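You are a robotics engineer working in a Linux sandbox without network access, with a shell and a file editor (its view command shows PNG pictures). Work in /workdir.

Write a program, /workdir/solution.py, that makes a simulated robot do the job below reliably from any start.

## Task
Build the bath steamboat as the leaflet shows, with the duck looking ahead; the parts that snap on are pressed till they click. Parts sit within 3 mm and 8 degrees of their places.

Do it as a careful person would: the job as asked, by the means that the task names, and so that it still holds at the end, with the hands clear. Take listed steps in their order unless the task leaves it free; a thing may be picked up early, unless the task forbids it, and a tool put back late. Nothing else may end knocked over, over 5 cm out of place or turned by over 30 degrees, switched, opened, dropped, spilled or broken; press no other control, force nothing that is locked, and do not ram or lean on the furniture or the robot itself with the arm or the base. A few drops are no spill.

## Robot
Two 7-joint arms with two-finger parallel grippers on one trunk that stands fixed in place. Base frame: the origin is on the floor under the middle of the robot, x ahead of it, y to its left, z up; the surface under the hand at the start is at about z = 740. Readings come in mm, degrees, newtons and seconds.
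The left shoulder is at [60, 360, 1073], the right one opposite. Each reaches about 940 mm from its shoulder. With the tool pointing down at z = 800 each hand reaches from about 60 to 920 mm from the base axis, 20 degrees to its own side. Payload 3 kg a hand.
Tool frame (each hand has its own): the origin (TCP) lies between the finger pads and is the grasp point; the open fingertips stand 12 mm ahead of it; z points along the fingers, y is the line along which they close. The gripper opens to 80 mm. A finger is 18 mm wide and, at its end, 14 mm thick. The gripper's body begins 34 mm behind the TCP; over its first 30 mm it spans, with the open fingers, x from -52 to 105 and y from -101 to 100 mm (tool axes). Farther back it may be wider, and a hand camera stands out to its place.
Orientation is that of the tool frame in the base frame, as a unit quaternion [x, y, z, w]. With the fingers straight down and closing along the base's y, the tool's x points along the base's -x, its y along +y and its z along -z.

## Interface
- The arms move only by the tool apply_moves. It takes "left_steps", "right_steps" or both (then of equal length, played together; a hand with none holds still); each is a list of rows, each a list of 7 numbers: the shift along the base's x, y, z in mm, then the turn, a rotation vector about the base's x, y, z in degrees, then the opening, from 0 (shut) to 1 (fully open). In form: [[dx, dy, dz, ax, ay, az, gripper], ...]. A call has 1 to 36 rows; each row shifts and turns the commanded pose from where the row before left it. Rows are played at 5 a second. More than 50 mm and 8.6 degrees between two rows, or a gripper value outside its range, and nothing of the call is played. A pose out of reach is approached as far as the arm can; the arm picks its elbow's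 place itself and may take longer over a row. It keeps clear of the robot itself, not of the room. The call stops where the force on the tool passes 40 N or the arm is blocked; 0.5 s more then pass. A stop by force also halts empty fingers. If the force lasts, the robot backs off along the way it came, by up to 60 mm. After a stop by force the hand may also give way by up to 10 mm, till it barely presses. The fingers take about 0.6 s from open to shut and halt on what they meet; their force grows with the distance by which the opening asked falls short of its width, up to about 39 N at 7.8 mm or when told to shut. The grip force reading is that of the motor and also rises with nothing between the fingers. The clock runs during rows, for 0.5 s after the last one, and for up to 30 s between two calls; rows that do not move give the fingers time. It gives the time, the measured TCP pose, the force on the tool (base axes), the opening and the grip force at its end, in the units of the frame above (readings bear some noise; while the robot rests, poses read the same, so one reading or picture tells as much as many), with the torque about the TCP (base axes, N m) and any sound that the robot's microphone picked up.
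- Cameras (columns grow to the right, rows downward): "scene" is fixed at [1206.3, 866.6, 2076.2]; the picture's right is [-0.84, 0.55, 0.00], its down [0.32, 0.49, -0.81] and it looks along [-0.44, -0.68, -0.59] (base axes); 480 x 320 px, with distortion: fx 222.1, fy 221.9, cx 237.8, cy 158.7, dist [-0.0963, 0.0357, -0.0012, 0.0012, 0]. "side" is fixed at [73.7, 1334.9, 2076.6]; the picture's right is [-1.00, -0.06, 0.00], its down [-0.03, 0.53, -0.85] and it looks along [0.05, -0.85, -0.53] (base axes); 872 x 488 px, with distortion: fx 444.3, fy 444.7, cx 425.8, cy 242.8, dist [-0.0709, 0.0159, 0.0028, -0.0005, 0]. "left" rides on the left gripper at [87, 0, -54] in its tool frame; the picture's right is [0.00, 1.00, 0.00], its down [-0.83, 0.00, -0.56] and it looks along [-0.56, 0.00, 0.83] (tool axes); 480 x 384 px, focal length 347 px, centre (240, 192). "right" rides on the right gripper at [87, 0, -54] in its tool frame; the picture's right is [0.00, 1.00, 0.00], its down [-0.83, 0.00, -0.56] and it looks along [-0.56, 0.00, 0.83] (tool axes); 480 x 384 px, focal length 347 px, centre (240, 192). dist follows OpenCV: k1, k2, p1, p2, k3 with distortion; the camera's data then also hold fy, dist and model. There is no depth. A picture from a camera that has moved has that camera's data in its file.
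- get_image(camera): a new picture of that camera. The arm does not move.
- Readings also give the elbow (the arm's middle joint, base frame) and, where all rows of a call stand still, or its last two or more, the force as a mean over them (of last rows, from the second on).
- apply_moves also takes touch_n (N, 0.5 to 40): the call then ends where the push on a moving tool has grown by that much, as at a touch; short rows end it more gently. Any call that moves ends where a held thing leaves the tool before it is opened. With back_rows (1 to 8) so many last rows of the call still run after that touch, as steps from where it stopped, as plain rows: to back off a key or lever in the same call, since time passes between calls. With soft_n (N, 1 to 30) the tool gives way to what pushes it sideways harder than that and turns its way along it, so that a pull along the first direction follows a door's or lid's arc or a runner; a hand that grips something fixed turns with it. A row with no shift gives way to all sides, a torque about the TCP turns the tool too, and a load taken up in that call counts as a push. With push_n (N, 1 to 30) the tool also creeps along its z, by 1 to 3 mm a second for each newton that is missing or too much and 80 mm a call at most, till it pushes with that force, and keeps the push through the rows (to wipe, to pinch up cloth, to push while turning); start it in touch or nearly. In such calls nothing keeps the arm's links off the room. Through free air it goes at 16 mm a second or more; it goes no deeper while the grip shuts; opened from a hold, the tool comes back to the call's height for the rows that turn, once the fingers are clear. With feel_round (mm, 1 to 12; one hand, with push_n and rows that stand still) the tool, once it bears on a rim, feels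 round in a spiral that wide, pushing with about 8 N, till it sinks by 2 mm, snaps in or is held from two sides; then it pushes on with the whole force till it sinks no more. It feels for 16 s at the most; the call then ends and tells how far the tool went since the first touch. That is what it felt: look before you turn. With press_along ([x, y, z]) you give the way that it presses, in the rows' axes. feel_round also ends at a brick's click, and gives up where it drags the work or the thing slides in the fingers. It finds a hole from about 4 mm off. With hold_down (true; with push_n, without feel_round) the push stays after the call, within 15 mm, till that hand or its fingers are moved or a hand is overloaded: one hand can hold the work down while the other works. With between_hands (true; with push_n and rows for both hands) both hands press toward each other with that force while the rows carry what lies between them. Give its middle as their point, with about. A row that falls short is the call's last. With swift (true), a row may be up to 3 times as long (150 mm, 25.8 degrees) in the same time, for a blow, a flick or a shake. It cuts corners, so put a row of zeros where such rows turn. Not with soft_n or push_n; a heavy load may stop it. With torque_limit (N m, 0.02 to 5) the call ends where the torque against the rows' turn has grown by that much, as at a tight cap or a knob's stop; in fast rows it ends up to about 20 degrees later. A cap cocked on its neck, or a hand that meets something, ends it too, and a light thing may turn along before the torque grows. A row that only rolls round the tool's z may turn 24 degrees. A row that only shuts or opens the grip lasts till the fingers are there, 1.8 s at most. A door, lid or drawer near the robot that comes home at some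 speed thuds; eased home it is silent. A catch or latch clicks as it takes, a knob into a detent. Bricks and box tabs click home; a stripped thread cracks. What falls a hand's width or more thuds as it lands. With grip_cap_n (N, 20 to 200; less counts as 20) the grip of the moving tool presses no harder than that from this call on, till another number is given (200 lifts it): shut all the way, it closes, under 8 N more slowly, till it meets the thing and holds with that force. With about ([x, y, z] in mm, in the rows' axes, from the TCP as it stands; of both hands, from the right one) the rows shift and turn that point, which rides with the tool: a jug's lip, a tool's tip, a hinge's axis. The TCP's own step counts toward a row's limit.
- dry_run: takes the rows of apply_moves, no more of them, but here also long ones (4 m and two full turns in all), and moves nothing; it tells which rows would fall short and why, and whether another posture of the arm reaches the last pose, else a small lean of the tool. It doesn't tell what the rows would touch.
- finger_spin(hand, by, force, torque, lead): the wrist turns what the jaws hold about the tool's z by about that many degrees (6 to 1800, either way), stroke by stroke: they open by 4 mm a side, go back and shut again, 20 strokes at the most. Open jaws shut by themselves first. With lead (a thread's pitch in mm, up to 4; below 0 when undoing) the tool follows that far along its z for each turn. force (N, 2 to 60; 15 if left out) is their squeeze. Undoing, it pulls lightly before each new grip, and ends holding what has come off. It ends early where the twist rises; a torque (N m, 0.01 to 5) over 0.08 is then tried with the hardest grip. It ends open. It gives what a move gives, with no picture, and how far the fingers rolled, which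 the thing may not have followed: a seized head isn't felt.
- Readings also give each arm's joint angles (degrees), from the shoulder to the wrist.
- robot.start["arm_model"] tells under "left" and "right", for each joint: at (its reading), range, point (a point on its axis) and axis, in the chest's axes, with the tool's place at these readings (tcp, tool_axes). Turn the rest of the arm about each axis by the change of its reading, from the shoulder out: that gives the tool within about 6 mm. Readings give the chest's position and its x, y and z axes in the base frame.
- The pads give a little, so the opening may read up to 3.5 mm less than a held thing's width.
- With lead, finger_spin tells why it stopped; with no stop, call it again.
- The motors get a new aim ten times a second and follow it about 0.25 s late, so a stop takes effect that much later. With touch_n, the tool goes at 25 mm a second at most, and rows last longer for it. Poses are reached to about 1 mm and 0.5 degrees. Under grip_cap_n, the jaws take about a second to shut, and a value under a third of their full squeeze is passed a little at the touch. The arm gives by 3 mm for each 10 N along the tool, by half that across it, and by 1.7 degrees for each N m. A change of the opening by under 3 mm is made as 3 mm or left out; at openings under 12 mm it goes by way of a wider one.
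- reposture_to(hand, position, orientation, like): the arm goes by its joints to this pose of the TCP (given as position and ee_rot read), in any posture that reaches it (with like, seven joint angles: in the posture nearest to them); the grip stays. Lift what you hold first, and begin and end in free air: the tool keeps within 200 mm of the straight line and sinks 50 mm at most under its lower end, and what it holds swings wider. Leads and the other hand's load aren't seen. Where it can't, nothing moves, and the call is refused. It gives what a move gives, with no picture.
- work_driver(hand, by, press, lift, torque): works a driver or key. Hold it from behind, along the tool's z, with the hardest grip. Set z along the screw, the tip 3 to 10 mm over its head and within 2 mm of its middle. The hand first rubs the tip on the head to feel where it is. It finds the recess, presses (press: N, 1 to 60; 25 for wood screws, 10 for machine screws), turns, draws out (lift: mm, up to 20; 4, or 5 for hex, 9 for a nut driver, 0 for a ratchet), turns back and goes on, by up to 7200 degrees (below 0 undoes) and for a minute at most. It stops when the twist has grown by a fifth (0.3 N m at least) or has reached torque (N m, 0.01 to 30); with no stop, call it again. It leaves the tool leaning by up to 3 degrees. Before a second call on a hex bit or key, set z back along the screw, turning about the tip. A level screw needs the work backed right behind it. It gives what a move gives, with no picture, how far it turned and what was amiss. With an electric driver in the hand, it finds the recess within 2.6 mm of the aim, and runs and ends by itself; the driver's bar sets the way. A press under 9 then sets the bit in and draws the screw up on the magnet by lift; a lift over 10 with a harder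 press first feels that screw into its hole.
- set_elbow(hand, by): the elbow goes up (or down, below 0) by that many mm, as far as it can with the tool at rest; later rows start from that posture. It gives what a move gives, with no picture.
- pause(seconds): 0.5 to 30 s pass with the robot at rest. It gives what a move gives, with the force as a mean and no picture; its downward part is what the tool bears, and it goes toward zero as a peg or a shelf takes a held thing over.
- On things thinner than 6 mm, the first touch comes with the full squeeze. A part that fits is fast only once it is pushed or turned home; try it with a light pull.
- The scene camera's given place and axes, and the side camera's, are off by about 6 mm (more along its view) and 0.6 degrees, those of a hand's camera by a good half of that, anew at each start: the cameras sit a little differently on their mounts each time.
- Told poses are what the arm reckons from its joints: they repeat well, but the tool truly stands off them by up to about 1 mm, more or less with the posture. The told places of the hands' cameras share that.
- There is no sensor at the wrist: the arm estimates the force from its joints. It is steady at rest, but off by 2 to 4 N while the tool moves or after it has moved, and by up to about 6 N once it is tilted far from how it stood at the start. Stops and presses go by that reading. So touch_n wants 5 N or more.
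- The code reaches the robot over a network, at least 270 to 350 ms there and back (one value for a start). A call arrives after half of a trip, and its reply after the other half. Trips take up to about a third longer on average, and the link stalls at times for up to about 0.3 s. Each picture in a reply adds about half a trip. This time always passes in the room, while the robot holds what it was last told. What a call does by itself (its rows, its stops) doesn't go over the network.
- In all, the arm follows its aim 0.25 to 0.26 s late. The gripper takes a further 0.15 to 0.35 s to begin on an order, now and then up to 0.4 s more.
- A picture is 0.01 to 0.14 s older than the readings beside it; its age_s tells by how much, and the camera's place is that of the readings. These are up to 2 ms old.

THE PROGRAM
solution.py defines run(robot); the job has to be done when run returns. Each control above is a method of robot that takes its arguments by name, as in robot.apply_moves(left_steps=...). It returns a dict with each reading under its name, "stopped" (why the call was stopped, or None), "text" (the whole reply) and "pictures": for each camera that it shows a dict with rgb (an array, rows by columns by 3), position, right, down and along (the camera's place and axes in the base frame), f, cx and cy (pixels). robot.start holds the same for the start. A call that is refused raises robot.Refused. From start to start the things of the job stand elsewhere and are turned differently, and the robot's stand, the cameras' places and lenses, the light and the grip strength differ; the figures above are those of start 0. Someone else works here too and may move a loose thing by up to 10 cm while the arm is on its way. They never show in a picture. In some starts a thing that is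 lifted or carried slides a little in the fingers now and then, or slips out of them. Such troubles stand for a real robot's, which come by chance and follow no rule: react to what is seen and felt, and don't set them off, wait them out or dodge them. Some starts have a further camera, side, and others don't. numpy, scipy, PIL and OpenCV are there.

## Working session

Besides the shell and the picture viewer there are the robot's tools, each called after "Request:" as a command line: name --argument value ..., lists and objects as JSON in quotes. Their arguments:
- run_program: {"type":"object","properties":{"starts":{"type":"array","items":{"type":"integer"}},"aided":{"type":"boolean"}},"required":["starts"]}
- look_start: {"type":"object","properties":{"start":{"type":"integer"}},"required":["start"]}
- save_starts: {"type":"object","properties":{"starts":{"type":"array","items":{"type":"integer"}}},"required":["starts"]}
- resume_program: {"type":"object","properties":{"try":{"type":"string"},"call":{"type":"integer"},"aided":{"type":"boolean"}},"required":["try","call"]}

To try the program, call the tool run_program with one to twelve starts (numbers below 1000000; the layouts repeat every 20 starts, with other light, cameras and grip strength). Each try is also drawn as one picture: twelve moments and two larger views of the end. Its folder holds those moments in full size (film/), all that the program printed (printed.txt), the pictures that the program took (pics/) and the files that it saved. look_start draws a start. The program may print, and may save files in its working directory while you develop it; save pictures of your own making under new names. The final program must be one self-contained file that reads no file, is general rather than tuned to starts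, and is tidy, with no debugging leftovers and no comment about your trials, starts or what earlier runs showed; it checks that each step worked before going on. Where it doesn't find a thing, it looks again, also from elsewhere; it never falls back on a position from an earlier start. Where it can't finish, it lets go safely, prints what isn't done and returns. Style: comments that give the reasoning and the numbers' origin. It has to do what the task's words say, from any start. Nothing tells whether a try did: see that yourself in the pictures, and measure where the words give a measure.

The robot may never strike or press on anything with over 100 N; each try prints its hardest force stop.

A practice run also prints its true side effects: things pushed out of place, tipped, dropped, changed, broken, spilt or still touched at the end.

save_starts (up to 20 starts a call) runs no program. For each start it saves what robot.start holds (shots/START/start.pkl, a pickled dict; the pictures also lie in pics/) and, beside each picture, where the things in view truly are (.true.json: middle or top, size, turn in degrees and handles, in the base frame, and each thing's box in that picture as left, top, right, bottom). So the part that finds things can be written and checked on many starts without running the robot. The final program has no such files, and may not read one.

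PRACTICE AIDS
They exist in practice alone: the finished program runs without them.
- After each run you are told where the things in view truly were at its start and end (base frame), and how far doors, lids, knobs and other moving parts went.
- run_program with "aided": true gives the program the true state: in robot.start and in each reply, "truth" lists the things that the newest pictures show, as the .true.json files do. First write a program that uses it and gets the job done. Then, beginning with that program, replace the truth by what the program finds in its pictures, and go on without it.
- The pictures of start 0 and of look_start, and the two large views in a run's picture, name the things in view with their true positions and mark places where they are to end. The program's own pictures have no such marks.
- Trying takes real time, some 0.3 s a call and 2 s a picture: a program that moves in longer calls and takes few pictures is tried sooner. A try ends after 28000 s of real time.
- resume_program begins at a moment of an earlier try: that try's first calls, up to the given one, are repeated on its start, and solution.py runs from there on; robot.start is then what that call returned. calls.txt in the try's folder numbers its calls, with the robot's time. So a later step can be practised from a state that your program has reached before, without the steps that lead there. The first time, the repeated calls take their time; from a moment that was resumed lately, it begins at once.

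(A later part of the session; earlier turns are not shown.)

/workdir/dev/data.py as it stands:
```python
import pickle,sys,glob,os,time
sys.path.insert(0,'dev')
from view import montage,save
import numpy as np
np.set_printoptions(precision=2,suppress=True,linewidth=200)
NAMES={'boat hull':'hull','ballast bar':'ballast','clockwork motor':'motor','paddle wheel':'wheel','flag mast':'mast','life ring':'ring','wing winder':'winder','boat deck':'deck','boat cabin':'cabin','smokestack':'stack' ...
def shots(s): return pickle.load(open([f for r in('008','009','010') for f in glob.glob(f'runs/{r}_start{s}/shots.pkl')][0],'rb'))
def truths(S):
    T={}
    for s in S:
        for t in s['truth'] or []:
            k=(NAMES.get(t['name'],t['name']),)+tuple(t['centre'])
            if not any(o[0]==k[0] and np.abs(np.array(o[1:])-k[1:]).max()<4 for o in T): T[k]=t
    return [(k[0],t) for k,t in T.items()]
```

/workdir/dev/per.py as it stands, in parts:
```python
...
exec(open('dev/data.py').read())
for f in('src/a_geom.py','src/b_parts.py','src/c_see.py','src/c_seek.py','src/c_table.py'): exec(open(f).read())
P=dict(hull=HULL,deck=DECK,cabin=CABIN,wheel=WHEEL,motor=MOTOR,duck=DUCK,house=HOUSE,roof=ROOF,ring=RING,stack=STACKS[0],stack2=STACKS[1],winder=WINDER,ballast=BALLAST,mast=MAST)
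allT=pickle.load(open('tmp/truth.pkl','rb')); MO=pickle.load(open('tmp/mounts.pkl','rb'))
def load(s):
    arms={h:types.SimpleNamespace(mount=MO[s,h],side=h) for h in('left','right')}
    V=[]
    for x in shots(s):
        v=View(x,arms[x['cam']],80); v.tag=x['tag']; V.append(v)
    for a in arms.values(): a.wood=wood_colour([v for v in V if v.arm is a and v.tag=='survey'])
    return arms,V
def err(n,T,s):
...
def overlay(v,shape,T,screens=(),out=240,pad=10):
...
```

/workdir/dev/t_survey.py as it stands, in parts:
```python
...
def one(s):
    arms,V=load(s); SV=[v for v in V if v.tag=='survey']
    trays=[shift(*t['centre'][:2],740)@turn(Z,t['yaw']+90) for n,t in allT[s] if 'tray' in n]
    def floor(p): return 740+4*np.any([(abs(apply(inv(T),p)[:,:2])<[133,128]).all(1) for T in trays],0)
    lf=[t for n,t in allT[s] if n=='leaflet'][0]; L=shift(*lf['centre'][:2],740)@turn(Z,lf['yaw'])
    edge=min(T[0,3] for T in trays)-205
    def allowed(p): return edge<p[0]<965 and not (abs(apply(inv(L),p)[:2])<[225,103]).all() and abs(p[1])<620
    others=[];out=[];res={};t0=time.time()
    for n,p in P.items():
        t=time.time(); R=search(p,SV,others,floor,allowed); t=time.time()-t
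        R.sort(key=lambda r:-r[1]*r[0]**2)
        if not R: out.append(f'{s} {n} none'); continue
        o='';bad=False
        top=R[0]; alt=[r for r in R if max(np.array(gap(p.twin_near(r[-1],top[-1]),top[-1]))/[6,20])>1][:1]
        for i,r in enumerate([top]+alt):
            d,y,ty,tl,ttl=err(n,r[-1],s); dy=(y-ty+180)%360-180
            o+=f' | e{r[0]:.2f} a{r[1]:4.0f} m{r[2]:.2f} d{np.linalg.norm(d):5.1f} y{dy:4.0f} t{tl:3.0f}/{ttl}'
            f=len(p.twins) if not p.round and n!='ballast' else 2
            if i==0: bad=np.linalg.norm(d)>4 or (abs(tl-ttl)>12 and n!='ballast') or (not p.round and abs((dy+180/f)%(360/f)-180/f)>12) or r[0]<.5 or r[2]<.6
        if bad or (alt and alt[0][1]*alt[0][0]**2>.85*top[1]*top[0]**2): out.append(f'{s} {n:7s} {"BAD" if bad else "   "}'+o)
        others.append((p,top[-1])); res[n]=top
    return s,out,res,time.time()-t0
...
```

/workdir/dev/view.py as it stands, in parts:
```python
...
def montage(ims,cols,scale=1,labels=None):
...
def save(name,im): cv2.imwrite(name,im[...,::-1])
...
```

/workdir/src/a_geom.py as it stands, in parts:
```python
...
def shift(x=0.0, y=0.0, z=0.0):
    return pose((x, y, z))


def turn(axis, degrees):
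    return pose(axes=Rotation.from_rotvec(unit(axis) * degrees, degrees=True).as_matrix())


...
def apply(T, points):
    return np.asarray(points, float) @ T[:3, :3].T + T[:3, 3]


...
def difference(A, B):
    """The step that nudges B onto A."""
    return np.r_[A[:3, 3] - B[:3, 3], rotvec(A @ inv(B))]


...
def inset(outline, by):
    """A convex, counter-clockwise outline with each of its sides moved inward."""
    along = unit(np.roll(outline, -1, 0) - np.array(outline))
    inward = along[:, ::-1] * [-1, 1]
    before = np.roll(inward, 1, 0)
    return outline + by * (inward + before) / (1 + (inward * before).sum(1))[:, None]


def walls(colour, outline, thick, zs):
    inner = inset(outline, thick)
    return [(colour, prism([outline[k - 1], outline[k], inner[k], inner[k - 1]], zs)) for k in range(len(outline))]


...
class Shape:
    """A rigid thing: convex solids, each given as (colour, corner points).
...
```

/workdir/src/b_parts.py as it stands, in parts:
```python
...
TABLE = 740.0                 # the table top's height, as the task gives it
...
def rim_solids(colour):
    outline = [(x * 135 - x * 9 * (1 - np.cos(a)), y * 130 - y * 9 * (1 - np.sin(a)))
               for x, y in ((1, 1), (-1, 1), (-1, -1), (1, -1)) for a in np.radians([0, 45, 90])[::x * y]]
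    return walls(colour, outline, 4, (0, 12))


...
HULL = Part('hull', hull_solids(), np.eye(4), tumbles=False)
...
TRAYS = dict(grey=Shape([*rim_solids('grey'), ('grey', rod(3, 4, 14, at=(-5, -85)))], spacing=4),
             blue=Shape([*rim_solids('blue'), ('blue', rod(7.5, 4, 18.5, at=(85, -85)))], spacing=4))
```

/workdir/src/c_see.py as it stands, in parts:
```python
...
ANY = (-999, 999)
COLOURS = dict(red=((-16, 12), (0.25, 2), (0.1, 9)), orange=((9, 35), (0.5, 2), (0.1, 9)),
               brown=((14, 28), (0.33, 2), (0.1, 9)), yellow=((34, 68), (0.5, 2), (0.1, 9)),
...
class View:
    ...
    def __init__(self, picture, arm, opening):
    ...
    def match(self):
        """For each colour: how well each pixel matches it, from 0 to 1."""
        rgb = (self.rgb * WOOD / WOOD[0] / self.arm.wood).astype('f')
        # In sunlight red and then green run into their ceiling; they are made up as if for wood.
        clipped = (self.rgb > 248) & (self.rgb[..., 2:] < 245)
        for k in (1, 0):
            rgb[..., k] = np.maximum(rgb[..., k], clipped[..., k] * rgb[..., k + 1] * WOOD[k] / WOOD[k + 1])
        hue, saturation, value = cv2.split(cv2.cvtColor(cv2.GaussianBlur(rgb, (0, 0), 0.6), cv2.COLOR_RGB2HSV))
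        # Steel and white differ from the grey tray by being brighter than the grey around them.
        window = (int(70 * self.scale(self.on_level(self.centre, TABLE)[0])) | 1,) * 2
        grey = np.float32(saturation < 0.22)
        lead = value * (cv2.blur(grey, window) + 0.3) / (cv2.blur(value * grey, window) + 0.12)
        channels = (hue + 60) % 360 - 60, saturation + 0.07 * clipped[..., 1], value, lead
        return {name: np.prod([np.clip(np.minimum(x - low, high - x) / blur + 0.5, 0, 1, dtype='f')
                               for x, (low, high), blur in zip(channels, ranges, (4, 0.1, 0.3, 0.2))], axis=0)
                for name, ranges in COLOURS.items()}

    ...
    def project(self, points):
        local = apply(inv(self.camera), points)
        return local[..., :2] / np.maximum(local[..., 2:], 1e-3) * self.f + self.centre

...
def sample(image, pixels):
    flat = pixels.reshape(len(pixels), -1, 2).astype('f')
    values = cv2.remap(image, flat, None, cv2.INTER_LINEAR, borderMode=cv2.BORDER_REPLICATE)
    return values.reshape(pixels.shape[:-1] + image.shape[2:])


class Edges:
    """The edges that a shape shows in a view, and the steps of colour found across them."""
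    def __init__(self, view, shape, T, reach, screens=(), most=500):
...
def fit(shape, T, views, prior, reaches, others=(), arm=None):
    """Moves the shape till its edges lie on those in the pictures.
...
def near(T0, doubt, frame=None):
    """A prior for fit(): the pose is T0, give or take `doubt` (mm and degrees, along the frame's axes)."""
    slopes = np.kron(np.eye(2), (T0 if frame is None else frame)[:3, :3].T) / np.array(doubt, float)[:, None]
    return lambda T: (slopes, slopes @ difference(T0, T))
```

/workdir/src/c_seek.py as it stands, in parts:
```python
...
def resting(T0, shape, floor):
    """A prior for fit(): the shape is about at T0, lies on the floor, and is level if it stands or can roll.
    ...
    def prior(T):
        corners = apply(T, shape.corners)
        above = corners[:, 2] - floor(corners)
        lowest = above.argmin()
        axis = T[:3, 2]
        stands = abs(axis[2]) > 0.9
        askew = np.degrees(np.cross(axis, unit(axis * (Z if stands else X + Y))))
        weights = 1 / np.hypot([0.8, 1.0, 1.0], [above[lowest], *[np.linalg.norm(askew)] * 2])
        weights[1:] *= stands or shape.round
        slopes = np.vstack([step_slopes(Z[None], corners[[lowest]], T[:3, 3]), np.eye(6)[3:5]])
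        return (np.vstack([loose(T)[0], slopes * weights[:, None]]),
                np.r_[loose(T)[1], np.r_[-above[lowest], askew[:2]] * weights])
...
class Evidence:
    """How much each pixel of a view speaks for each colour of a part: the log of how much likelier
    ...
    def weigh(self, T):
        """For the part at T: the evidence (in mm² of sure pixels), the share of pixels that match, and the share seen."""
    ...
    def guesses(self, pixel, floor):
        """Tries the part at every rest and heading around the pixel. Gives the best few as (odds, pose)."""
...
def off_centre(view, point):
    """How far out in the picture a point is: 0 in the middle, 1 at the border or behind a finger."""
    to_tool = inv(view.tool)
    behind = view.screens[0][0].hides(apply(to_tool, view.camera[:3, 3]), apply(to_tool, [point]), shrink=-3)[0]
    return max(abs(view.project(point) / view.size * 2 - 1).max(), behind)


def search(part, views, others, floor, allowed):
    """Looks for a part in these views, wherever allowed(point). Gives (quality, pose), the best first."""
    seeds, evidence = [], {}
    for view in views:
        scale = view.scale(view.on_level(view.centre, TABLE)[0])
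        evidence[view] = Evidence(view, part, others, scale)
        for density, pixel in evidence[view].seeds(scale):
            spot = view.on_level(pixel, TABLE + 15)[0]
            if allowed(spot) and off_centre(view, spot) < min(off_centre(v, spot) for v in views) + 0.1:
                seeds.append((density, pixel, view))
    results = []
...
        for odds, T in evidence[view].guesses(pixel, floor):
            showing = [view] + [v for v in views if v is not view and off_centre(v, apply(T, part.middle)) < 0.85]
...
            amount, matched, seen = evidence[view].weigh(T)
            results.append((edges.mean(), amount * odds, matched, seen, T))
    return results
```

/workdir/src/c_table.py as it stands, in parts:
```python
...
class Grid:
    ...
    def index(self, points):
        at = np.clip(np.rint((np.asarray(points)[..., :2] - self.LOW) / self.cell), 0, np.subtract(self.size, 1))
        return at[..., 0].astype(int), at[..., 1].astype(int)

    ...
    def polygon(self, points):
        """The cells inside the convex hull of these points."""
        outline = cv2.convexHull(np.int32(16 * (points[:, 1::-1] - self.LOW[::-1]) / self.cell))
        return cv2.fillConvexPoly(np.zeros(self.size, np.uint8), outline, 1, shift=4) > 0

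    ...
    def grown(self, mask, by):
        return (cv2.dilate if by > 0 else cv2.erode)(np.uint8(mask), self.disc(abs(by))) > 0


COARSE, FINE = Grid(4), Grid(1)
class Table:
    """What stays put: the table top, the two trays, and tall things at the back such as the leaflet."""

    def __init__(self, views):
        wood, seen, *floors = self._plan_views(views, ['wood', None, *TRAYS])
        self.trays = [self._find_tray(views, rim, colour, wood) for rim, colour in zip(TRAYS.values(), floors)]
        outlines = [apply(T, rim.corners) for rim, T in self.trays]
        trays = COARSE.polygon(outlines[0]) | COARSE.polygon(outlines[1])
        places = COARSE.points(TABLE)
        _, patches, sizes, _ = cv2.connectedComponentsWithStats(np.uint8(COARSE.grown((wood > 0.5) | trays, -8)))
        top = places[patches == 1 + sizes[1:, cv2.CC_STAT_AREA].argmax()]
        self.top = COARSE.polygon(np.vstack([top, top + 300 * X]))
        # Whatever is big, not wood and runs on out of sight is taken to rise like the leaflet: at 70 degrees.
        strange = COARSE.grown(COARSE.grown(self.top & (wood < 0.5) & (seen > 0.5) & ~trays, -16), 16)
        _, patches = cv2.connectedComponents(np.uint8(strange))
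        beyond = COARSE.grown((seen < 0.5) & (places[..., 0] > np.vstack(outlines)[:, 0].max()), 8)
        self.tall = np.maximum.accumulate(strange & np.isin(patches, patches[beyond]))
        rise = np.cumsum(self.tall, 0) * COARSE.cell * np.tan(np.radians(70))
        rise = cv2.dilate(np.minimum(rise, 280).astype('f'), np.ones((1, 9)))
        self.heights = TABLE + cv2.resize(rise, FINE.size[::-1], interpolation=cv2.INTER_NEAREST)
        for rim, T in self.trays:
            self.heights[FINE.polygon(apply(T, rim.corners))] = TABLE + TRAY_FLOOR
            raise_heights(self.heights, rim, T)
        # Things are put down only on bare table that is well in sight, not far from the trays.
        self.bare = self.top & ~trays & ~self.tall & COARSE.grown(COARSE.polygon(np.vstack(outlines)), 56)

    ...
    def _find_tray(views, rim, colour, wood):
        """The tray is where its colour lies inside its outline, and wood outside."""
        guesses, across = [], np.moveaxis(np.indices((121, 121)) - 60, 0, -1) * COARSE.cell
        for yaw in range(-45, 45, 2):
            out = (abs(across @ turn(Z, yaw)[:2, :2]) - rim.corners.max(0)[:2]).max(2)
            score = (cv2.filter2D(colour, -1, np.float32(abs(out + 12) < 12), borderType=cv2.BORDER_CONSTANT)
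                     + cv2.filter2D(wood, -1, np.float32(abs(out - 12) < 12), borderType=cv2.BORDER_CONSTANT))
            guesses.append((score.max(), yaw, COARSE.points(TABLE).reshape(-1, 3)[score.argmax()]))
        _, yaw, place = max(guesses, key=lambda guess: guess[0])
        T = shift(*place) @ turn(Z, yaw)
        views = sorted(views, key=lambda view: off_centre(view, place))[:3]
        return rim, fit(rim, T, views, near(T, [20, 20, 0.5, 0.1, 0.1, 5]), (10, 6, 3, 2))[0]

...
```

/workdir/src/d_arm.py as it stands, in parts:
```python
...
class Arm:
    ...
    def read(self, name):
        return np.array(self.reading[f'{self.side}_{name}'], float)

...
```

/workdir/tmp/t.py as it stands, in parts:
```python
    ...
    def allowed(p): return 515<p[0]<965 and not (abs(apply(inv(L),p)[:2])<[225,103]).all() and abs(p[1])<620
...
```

View /workdir/tmp/v.png

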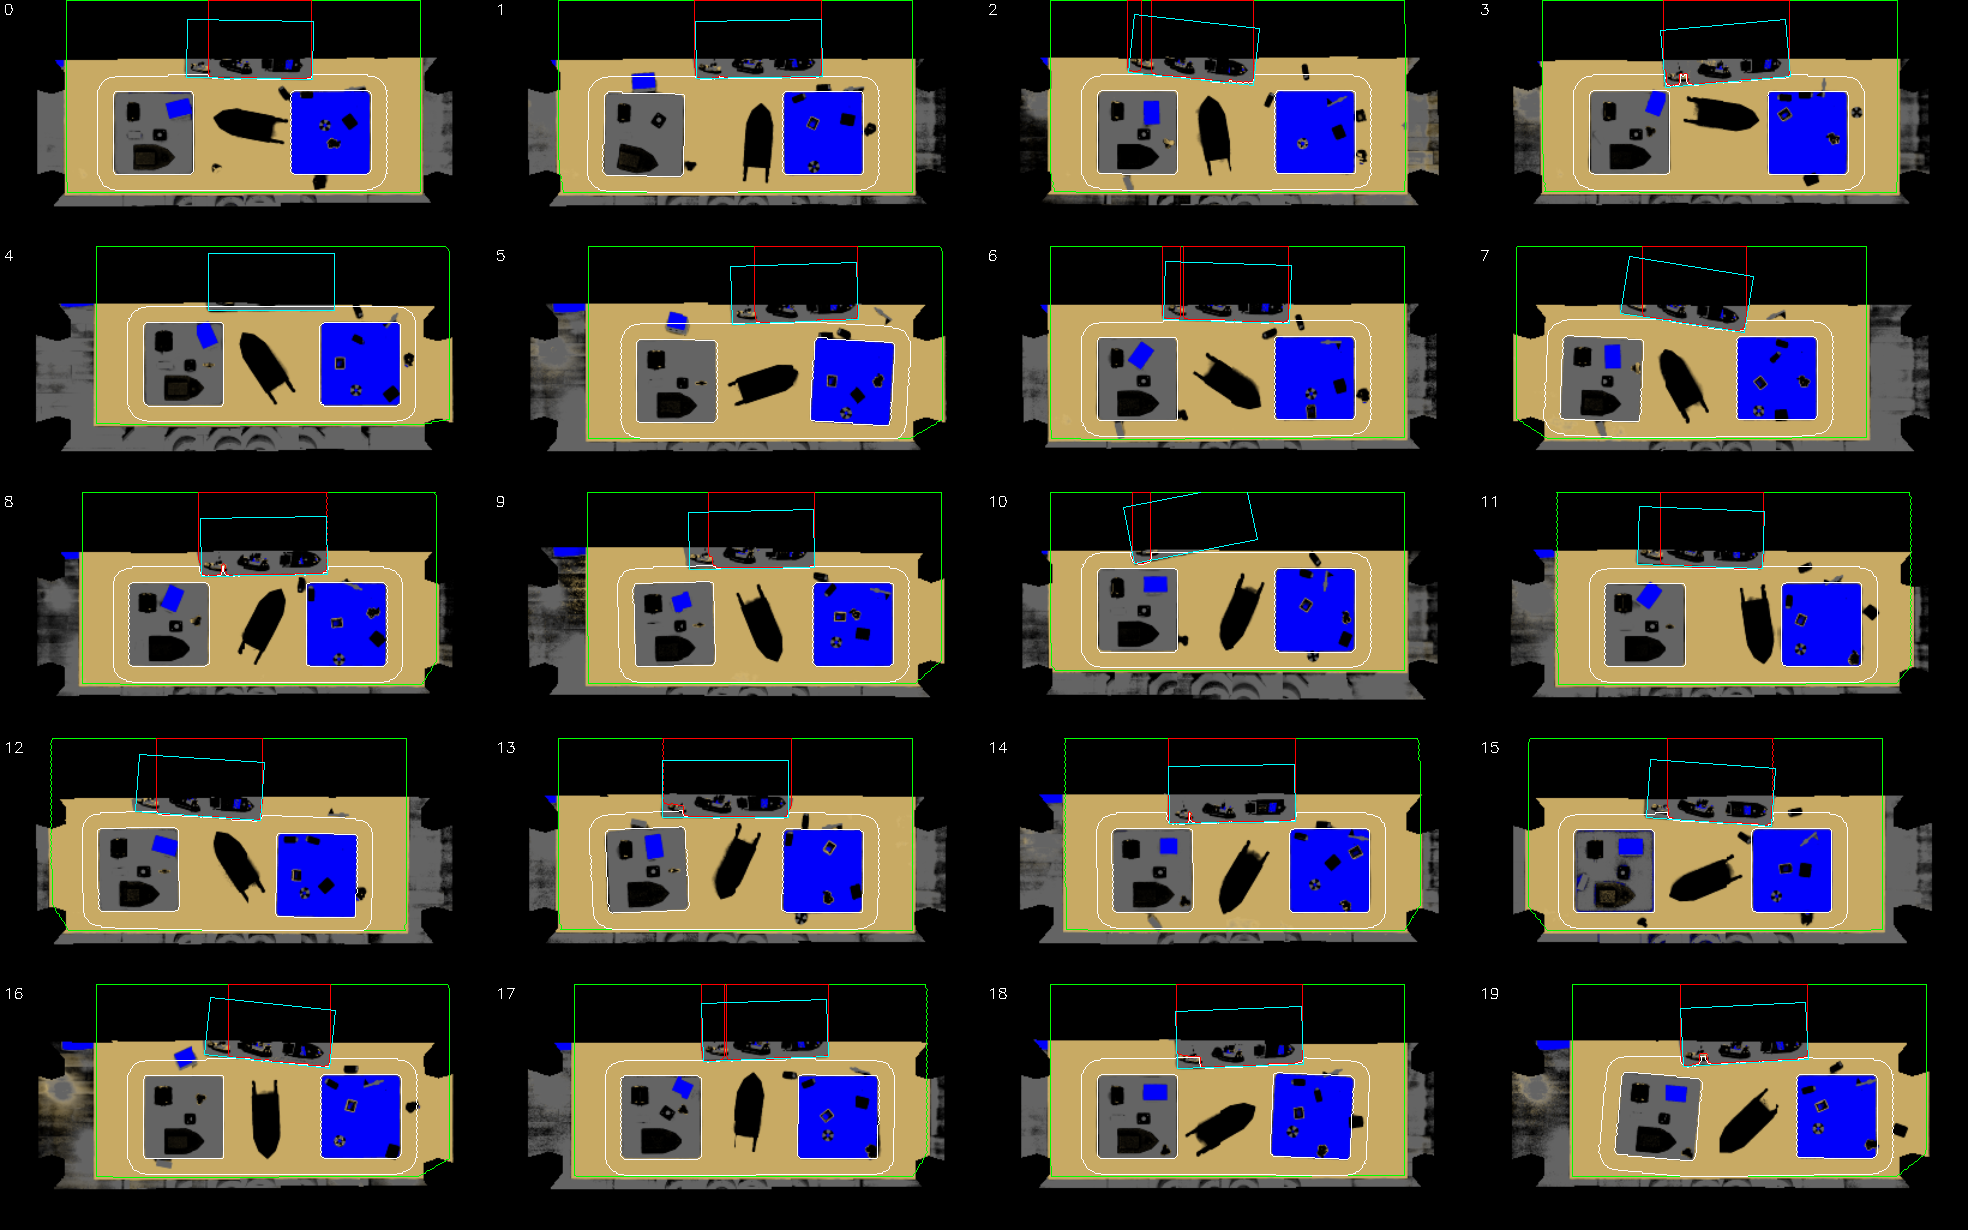

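```bash
cd /workdir && python - <<'E'
s=open('src/c_table.py').read()
s=s.replace("        strange = COARSE.grown(COARSE.grown(self.top & (wood < 0.5) & (seen > 0.5) & ~trays, -16), 16)\n","""        strange = self.top & (cv2.medianBlur(np.uint8(wood > 0.5), 9) == 0) & (seen > 0.5) & ~COARSE.grown(trays, 8)
        strange = COARSE.grown(COARSE.grown(strange, -12), 12)
""")
open('src/c_table.py','w').write(s)
E
cat > tmp/t2.py <<'E'
exec(open('dev/per.py').read())
ims=[];lab=[]
for s in (0,3,6,11):
    arms,V=load(s); SV=[v for v in V if v.tag=='survey']; tb=Table(SV)
    for (rim,T),tag in zip(tb.trays,('wing winder','flag mast')):
        v=[v for v in V if v.tag==tag][0]
        T2,e=fit(rim,T,[v],near(T,[3,3,.5,.1,.1,.5]),(4,2.5,1.5)); print(s,difference(T2,T),e)
        im=cv2.resize(v.rgb,None,fx=1,fy=1); E=Edges(v,rim,T2,3,v.screens,5000)
        for p in E.pixel: cv2.circle(im,tuple(np.int32(p*8)),6,(0,255,0),-1,cv2.LINE_AA,3)
        ims.append(im); lab.append(s)
# mean top view of each tray in its own frame
for k in (0,1):
    acc=[]
    for s in range(20):
        arms,V=load(s); SV=[v for v in V if v.tag=='survey']; t=[x for n,x in allT[s] if n==list(TRAYS)[k]+' tray'][0]; T=shift(*t['centre'][:2],740)@turn(Z,t['yaw']+90)
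        c=apply(T,[(-5,-85,14),(85,-85,18.5)][k]); v=min(SV,key=lambda v:off_centre(v,c))
        g=np.moveaxis(np.indices((384,384))-192,0,-1)/4.; Pp=apply(T,np.dstack([g,np.zeros((384,384))])+[(-5,-85,14),(85,-85,18.5)][k])
        acc.append(sample(v.rgb,v.project(Pp)))
    im=np.uint8(np.median(acc,0)); cv2.drawMarker(im,(192,192),(255,0,0)); ims.append(im); lab.append('row=+x col=+y 4px/mm')
save('tmp/v.png',montage(ims,4,1,lab))
E
python tmp/t2.py
```

```text
0 [-0.03  0.2   0.17 -0.05  0.03 -0.07] [0.47]
0 [-2.5   0.02 -1.14  0.05  0.08  0.56] [0.31]
3 [-1.69  0.13 -0.57  0.05  0.02 -0.03] [0.38]
3 [ 1.12  0.92 -0.43  0.03  0.03 -0.49] [0.22]
6 [ 0.94  0.8   0.25 -0.03  0.04 -0.09] [0.49]
6 [-3.48  0.08 -1.54  0.09  0.15  0.31] [0.31]
11 [ 2.16  1.29 -0.2   0.02 -0.01 -0.45] [0.37]
11 [-1.7   2.58 -1.41  0.07  0.09 -0.26] [0.22]
```

View /workdir/tmp/v.png

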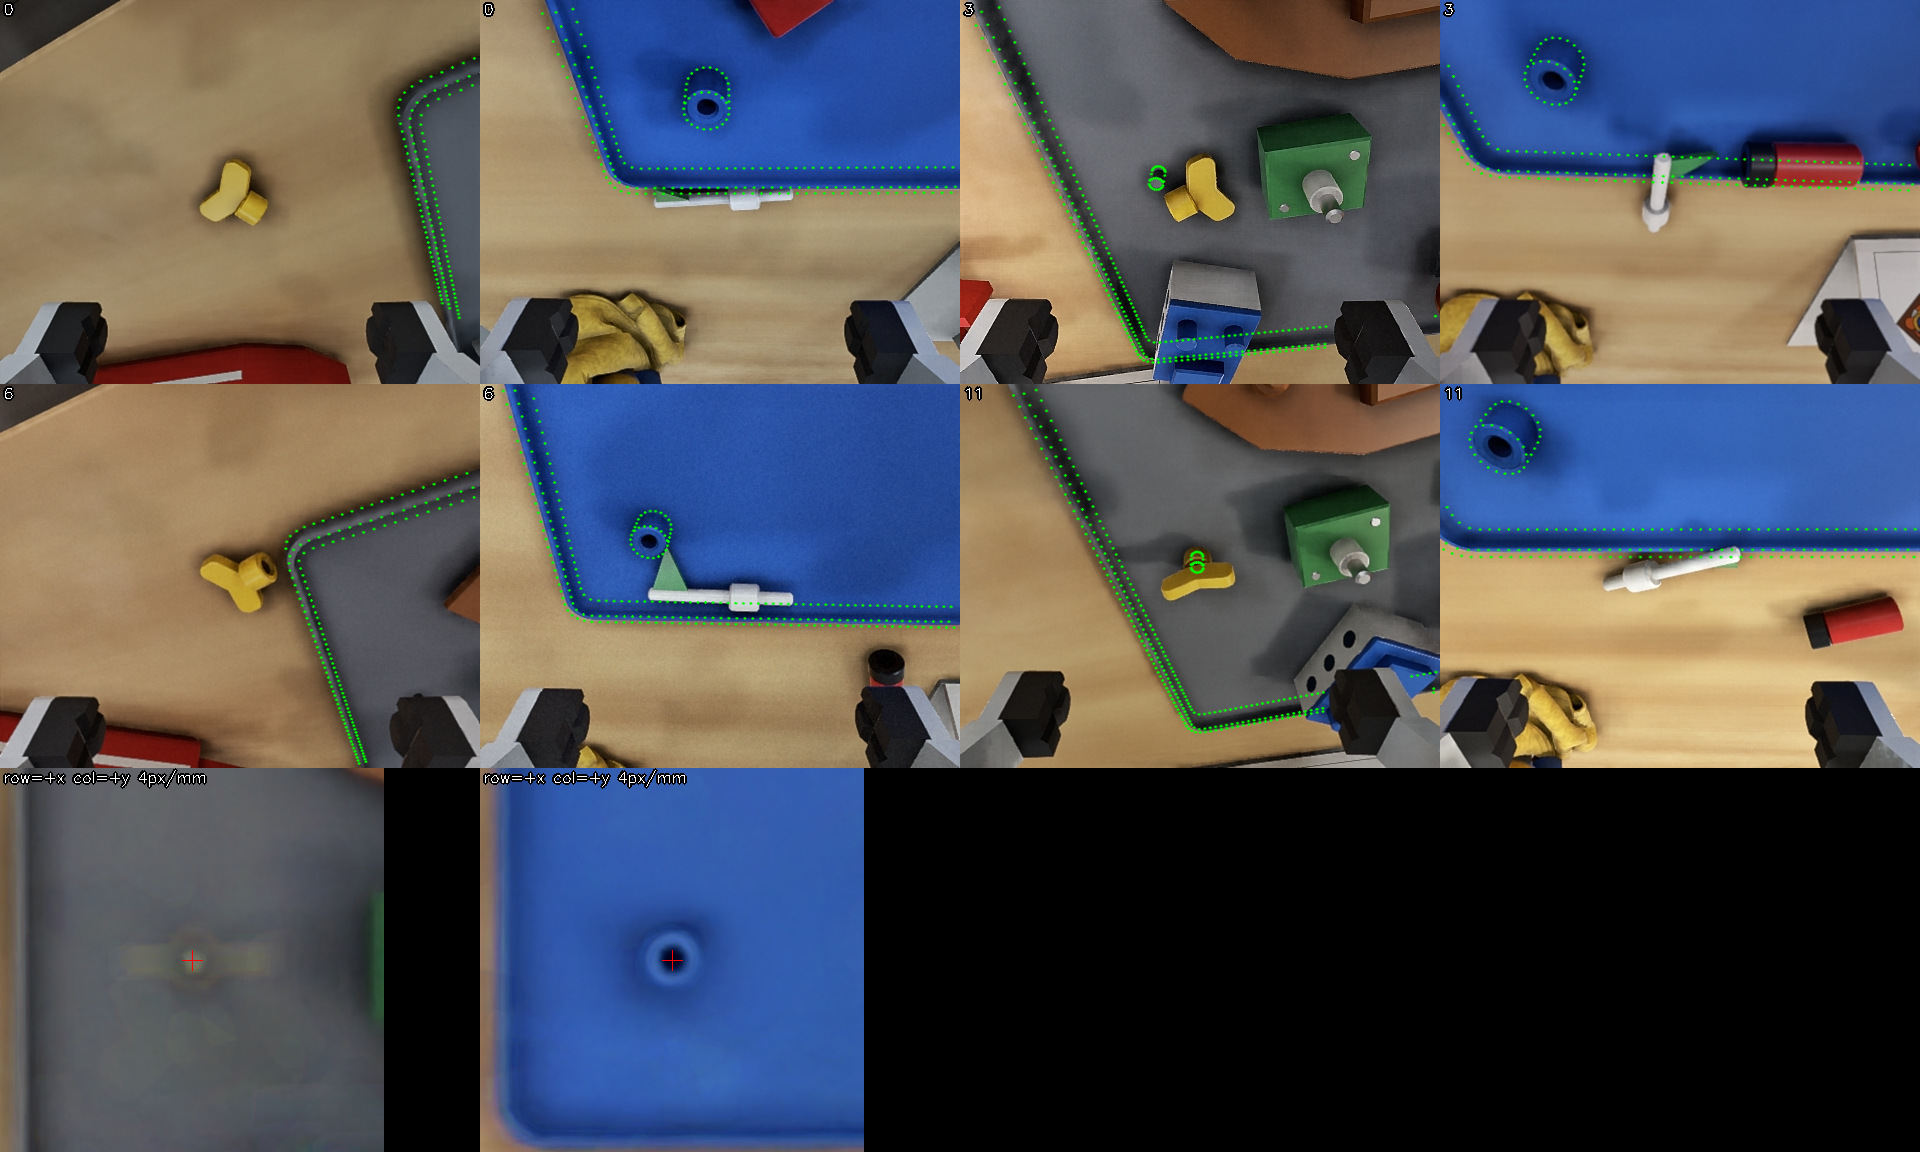

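```bash
cd /workdir && cat > tmp/t2.py <<'E'
exec(open('dev/per.py').read())
D=[]
for s in range(0,20,2):
    arms,V=load(s)
    for k in TRAYS:
        t=[x for n,x in allT[s] if n==k+' tray'][0]; T=shift(*t['centre'][:2],740)@turn(Z,t['yaw']+90)
        D.append((k,T,sorted([v for v in V if v.tag=='survey'],key=lambda v:off_centre(v,T[:3,3]))[:3]))
def rim(ins,th,h,low):
    o=[(x * 135 - x * 9 * (1 - np.cos(a)), y * 130 - y * 9 * (1 - np.sin(a))) for x, y in ((1, 1), (-1, 1), (-1, -1), (1, -1)) for a in np.radians([0, 45, 90])[::x * y]]
    return Shape(walls('grey',inset(o,ins),th,(low,h)),4)
for ins in(0,.7,1.4):
  for th in(.5,2,3):
    for h,low in((11,4),(11,0),(11,10.5)):
        sh=rim(ins,th,h,low); R=[]
        for k,T,vs in D:
            T0=shift(3,-2)@T
            T2,e=fit(sh,T0,vs,near(T0,[20,20,.5,.1,.1,5]),(10,6,3,2)); R.append([*difference(T2,T)[:3],e.mean()])
        R=np.array(R); print(ins,th,h,low,np.sqrt((R[:,:2]**2).mean(0)),R[:,2:].mean(0))
E
python tmp/t2.py
```

```text
0 0.5 11 4 [1.27 1.18] [-1.59  0.64]
0 0.5 11 0 [1.16 1.25] [-2.17  0.65]
0 0.5 11 10.5 [1.01 1.32] [-2.28  0.73]
0 2 11 4 [1.15 0.97] [-0.93  0.6 ]
0 2 11 0 [1.25 1.21] [-0.97  0.62]
0 2 11 10.5 [1.1  0.93] [0.62 0.66]
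0 3 11 4 [1.3  1.12] [-1.09  0.58]
0 3 11 0 [1.43 1.17] [0.37 0.57]
0 3 11 10.5 [1.26 0.98] [2.56 0.61]
0.7 0.5 11 4 [1.17 1.1 ] [-0.48  0.64]
0.7 0.5 11 0 [1.1  1.26] [-0.95  0.66]
0.7 0.5 11 10.5 [1.06 1.3 ] [-0.67  0.73]
0.7 2 11 4 [1.15 1.06] [0.2 0.6]
0.7 2 11 0 [1.29 1.25] [0.46 0.62]
0.7 2 11 10.5 [1.13 0.92] [2.07 0.66]
0.7 3 11 4 [1.35 1.23] [0.05 0.59]
0.7 3 11 0 [1.34 1.21] [1.58 0.57]
0.7 3 11 10.5 [1.35 1.13] [3.41 0.61]
1.4 0.5 11 4 [1.19 1.2 ] [0.86 0.64]
1.4 0.5 11 0 [1.1  1.29] [0.39 0.66]
1.4 0.5 11 10.5 [1.14 1.28] [0.92 0.73]
1.4 2 11 4 [1.21 1.16] [1.34 0.6 ]
1.4 2 11 0 [1.32 1.33] [1.93 0.61]
1.4 2 11 10.5 [1.18 1.03] [3.51 0.66]
1.4 3 11 4 [1.48 1.44] [1.08 0.59]
1.4 3 11 0 [1.41 1.27] [2.82 0.57]
1.4 3 11 10.5 [1.67 1.55] [3.99 0.6 ]
```

```bash
cd /workdir && python - <<'E'
b=open('src/b_parts.py').read()
b=b.replace("return walls(colour, outline, 4, (0, 12))","return walls(colour, outline, 2.6, (3, 11.6))").replace("x * 135 - x * 9","x * 134.7 - x * 9").replace("y * 130 - y * 9","y * 129.7 - y * 9")
open('src/b_parts.py','w').write(b)
s=open('src/c_table.py').read()
s=s.replace("near(T, [20, 20, 0.5, 0.1, 0.1, 5])","near(T, [20, 20, 0.05, 0.02, 0.02, 5])")
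open('src/c_table.py','w').write(s)
t=open('dev/t_survey.py').read()
i=t.index("    trays=["); j=t.index("    others=[]")
t=t[:i]+"    tb=Table(SV); floor,allowed=tb.floor,tb.holds\n"+t[j:].replace("others=[]","others=[*tb.trays]",1)
open('dev/t_survey.py','w').write(t)
E
OMP_NUM_THREADS=1 OPENBLAS_NUM_THREADS=1 python dev/t_survey.py "range(20)" | grep -v "stack       "
```

```text
2 house   BAD | e0.66 a 313 m0.58 d  1.0 y   0 t  1/0 | e0.67 a 250 m0.73 d  1.0 y   1 t178/0
2 ring none
8 hull none
8 house   BAD | e0.74 a 617 m0.76 d  6.4 y   0 t  1/0 | e0.73 a 277 m0.82 d  2.3 y   0 t178/0
13 house   BAD | e0.70 a 307 m0.59 d  1.3 y  -0 t  2/0 | e0.69 a 172 m0.64 d  1.5 y   0 t177/0
17 hull    BAD | e0.34 a7912 m0.78 d 43.3 y 179 t  3/0 | e0.37 a3691 m0.67 d 55.8 y  -1 t  0/0
17 house   BAD | e0.76 a 607 m0.75 d 10.2 y  -0 t  2/0 | e0.72 a 287 m0.83 d  1.2 y  -0 t179/0
time 17.29927372932434
hull [0.34 0.71 0.73] [ 7912.06 14495.95 14907.8 ] [0.78 0.95 0.97] [0.75 1.   1.  ]
deck [0.67 0.69 0.71] [8021.24 8282.31 8380.6 ] [0.99 1.   1.  ] [1. 1. 1.]
cabin [0.66 0.71 0.74] [2912.65 3428.21 3681.8 ] [0.84 0.97 0.99] [0.93 1.   1.  ]
wheel [0.7  0.73 0.74] [1274.21 1959.32 2384.06] [0.7  0.83 0.93] [0.82 1.   1.  ]
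motor [0.66 0.71 0.75] [1210.96 1276.61 1444.36] [0.97 0.98 0.99] [1. 1. 1.]
duck [0.63 0.7  0.73] [375.7  675.34 962.87] [0.69 0.84 0.93] [0.84 1.   1.  ]
house [0.66 0.72 0.76] [307.32 538.18 867.  ] [0.58 0.71 0.8 ] [0.96 1.   1.  ]
roof [0.54 0.72 0.74] [ 869.98 1087.73 1285.68] [0.88 0.91 0.97] [0.77 1.   1.  ]
ring [0.7  0.74 0.75] [421.83 518.09 581.18] [0.72 0.79 0.81] [0.91 1.   1.  ]
stack [0.68 0.73 0.75] [716.81 810.7  920.65] [0.88 0.92 0.98] [0.84 1.   1.  ]
stack2 [0.67 0.72 0.76] [486.29 739.28 897.8 ] [0.77 0.89 0.96] [0.75 1.   1.  ]
winder [0.67 0.7  0.75] [146.29 545.81 615.44] [0.68 0.95 1.  ] [0.76 1.   1.  ]
ballast [0.59 0.72 0.76] [752.94 879.53 961.77] [0.7  0.88 0.94] [0.96 1.   1.  ]
mast [0.67 0.72 0.75] [379.2  727.88 857.03] [0.82 0.9  0.96] [0.58 0.98 1.  ]
```

```bash
cd /workdir && python - <<'E'
s=open('src/c_table.py').read()
s=s.replace("    def __init__(self, views):\n        wood,","    def __init__(self, views, hull):\n        wood,")
s=s.replace("& (seen > 0.5) & ~COARSE.grown(trays, 8)\n","& (seen > 0.5)\n        strange &= ~COARSE.grown(trays | COARSE.polygon(apply(hull, HULL.corners)), 12)\n")
open('src/c_table.py','w').write(s)
c=open('src/c_see.py').read()
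c=c.replace("(hue + 60) % 360 - 60, saturation","(hue + 60) % 360 - 60 - 6 * clipped[..., 0], saturation").replace("red=((-16, 12)","red=((-18, 12)")
open('src/c_see.py','w').write(c)
s=open('src/c_seek.py').read()
s=s.replace("weights = 1 / np.hypot([0.8, 1.0, 1.0], [above[lowest], *[np.linalg.norm(askew)] * 2])","weights = 1 / np.hypot([0.7, 1.0, 1.0], [0.2 * above[lowest], *[np.linalg.norm(askew)] * 2])")
s=s.replace('"""Looks for a part in these views, wherever allowed(point). Gives (quality, pose), the best first."""','"""Looks for a part in these views, wherever allowed(point). Gives its likeliest pose, or None."""')
i=s.index("    results = []\n")
s=s[:i]+'''    best, found = 0, None
    for _, pixel, view in sorted(seeds, key=lambda seed: -seed[0])[:12]:
        for odds, T in evidence[view].guesses(pixel, floor):
            showing = [view] + [v for v in views if v is not view and off_centre(v, apply(T, part.middle)) < 0.85]
            T, edges = fit(part, T, showing, resting(T, part, floor), (3 + part.radius / 12, 4, 2.5, 1.5), others)
            amount, matched, seen = evidence[view].weigh(T)
            quality = odds * amount * edges.mean() ** 2
            if quality > best and edges[0] > 0.48 and matched > 0.5 and seen > 0.4 and allowed(apply(T, part.middle)):
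                best, found = quality, T
    return found
'''
open('src/c_seek.py','w').write(s)
E
cat > dev/t_survey.py <<'E'
exec(open('dev/per.py').read())
from multiprocessing import Pool
cv2.setNumThreads(1)
def judge(n,T,s,tol=4,atol=12):
    p=P[n]; d,y,ty,tl,ttl=err(n,T,s); dy=(y-ty+180)%360-180; f=len(p.twins) if not p.round and n!='ballast' else 2
    bad=np.linalg.norm(d)>tol or (abs(tl-ttl)>atol and n!='ballast') or (not p.round and abs((dy+180/f)%(360/f)-180/f)>atol)
    return bad,f'{s} {n:7s} d{d.round(1)} y{dy:4.0f} t{tl:3.0f}/{ttl} roll{np.degrees(np.arcsin(T[2,0])):4.0f}'
def one(s):
    arms,V=load(s); SV=[v for v in V if v.tag=='survey']; out=[];res={};t0=time.time();ims=[]
    H=search(HULL,SV,[],lambda p:np.full(len(p),TABLE),lambda p:True)
    tb=Table(SV,H); others=[*tb.trays]
    for n,p in P.items():
        T=H if n=='hull' else search(p,SV,others,tb.floor,tb.holds)
        if T is None: out.append(f'{s} {n} none'); continue
        bad,o=judge(n,T,s)
        if bad: out.append(o)
        others.append((p,T)); res[n]=T
    for n,tag in (('winder','wing winder'),('ballast','ballast bar'),('duck','duck captain'),('mast','flag mast')):
        vs=[v for v in V if v.tag==tag]; p=P[n]; oth=[o for o in others if o[0] is not p]; c=apply(res[n],p.middle)
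        T=search(p,vs[:1],oth,tb.floor,lambda q:np.linalg.norm((q-c)[:2])<40)
        if T is None: out.append(f'{s} close {n} none'); T=res[n]
        b1,o1=judge(n,T,s,2.5,5)
        T,e=fit(p,T,vs[::-1],resting(T,p,tb.floor),(4,2.5,1.5,1),oth); b2,o2=judge(n,T,s,2.5,4)
        if b1 or b2 or e.min()<.55: out.append(f'close {o1} || {o2} {e} {Evidence(vs[-1],p,oth,2).weigh(T)[1]:.2f}')
        res[n]=T
        if n in('duck','mast'): ims.append(overlay(vs[-1],p,T,oth))
    return s,out,res,time.time()-t0,ims
if __name__=='__main__':
    A={};I=[]
    with Pool(2) as pool:
        for s,out,res,t,ims in pool.imap(one,eval(sys.argv[1])):
            A[s]=res; I+=ims
            for o in out: print(o)
    print('time',t); pickle.dump(A,open('tmp/found.pkl','wb')); save('tmp/v.png',montage(I,8,1,[i//2 for i in range(len(I))]))
E
OMP_NUM_THREADS=1 OPENBLAS_NUM_THREADS=1 python dev/t_survey.py "range(20)"
```

```text
close 0 ballast d[ 0.8  0.1 -1.9] y-179 t  4/0 roll   2 || 0 ballast d[ 1.3  0.1 -2.4] y-178 t  5/0 roll   2 [0.66] 0.68
close 0 mast    d[-2.2  1.7 -4. ] y  -2 t 95/95 roll  -2 || 0 mast    d[-0.8  1.1 -2.9] y  -1 t 95/95 roll  -9 [0.72 0.66] 0.96
close 1 mast    d[-0.1 -0.1 -7.3] y  -3 t 94/95 roll   4 || 1 mast    d[-2.7 -0.5 -3.7] y  -3 t 95/95 roll  -5 [0.67 0.62] 0.91
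close 2 ballast d[1.5 3.2 4.9] y   1 t 11/0 roll   8 || 2 ballast d[0.6 3.1 5.5] y   2 t 13/0 roll  10 [0.56] 0.75
2 close duck none
close 3 ballast d[3.3 3.2 7.7] y-177 t 76/0 roll   9 || 3 ballast d[3.3 3.3 7.8] y-177 t 76/0 roll   9 [0.52] 0.83
3 close mast none
close 4 duck    d[-0.3  1.9 -1.6] y  -2 t111/107 roll  15 || 4 duck    d[ 0.3  1.1 -2.4] y  -1 t107/107 roll  13 [0.69 0.66] 0.93
4 close mast none
close 4 mast    d[0.8 3.1 1.2] y  -8 t 78/75 roll  13 || 4 mast    d[ 1.   2.1 -0.3] y  -3 t 75/75 roll  24 [0.7  0.59] 0.94
close 7 ballast d[-1.1 -0.1  0.5] y  -1 t  7/0 roll   0 || 7 ballast d[-0.8  0.5 -0.3] y  -0 t  1/0 roll   1 [0.5] 0.65multiprocessing.pool.RemoteTraceback: 
"""
Traceback (most recent call last):
  File "/workdir/dev/t_survey.py", line 11, in one
    tb=Table(SV,H); others=[*tb.trays]
  File "<string>", line 51, in __init__
  File "<string>", line 42, in apply
TypeError: 'NoneType' object is not subscriptable
"""

The above exception was the direct cause of the following exception:

Traceback (most recent call last):
  File "/workdir/dev/t_survey.py", line 31, in <module>
    for s,out,res,t,ims in pool.imap(one,eval(sys.argv[1])):
                           ~~~~~~~~~^^^^^^^^^^^^^^^^^^^^^^^
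TypeError: 'NoneType' object is not subscriptable
```

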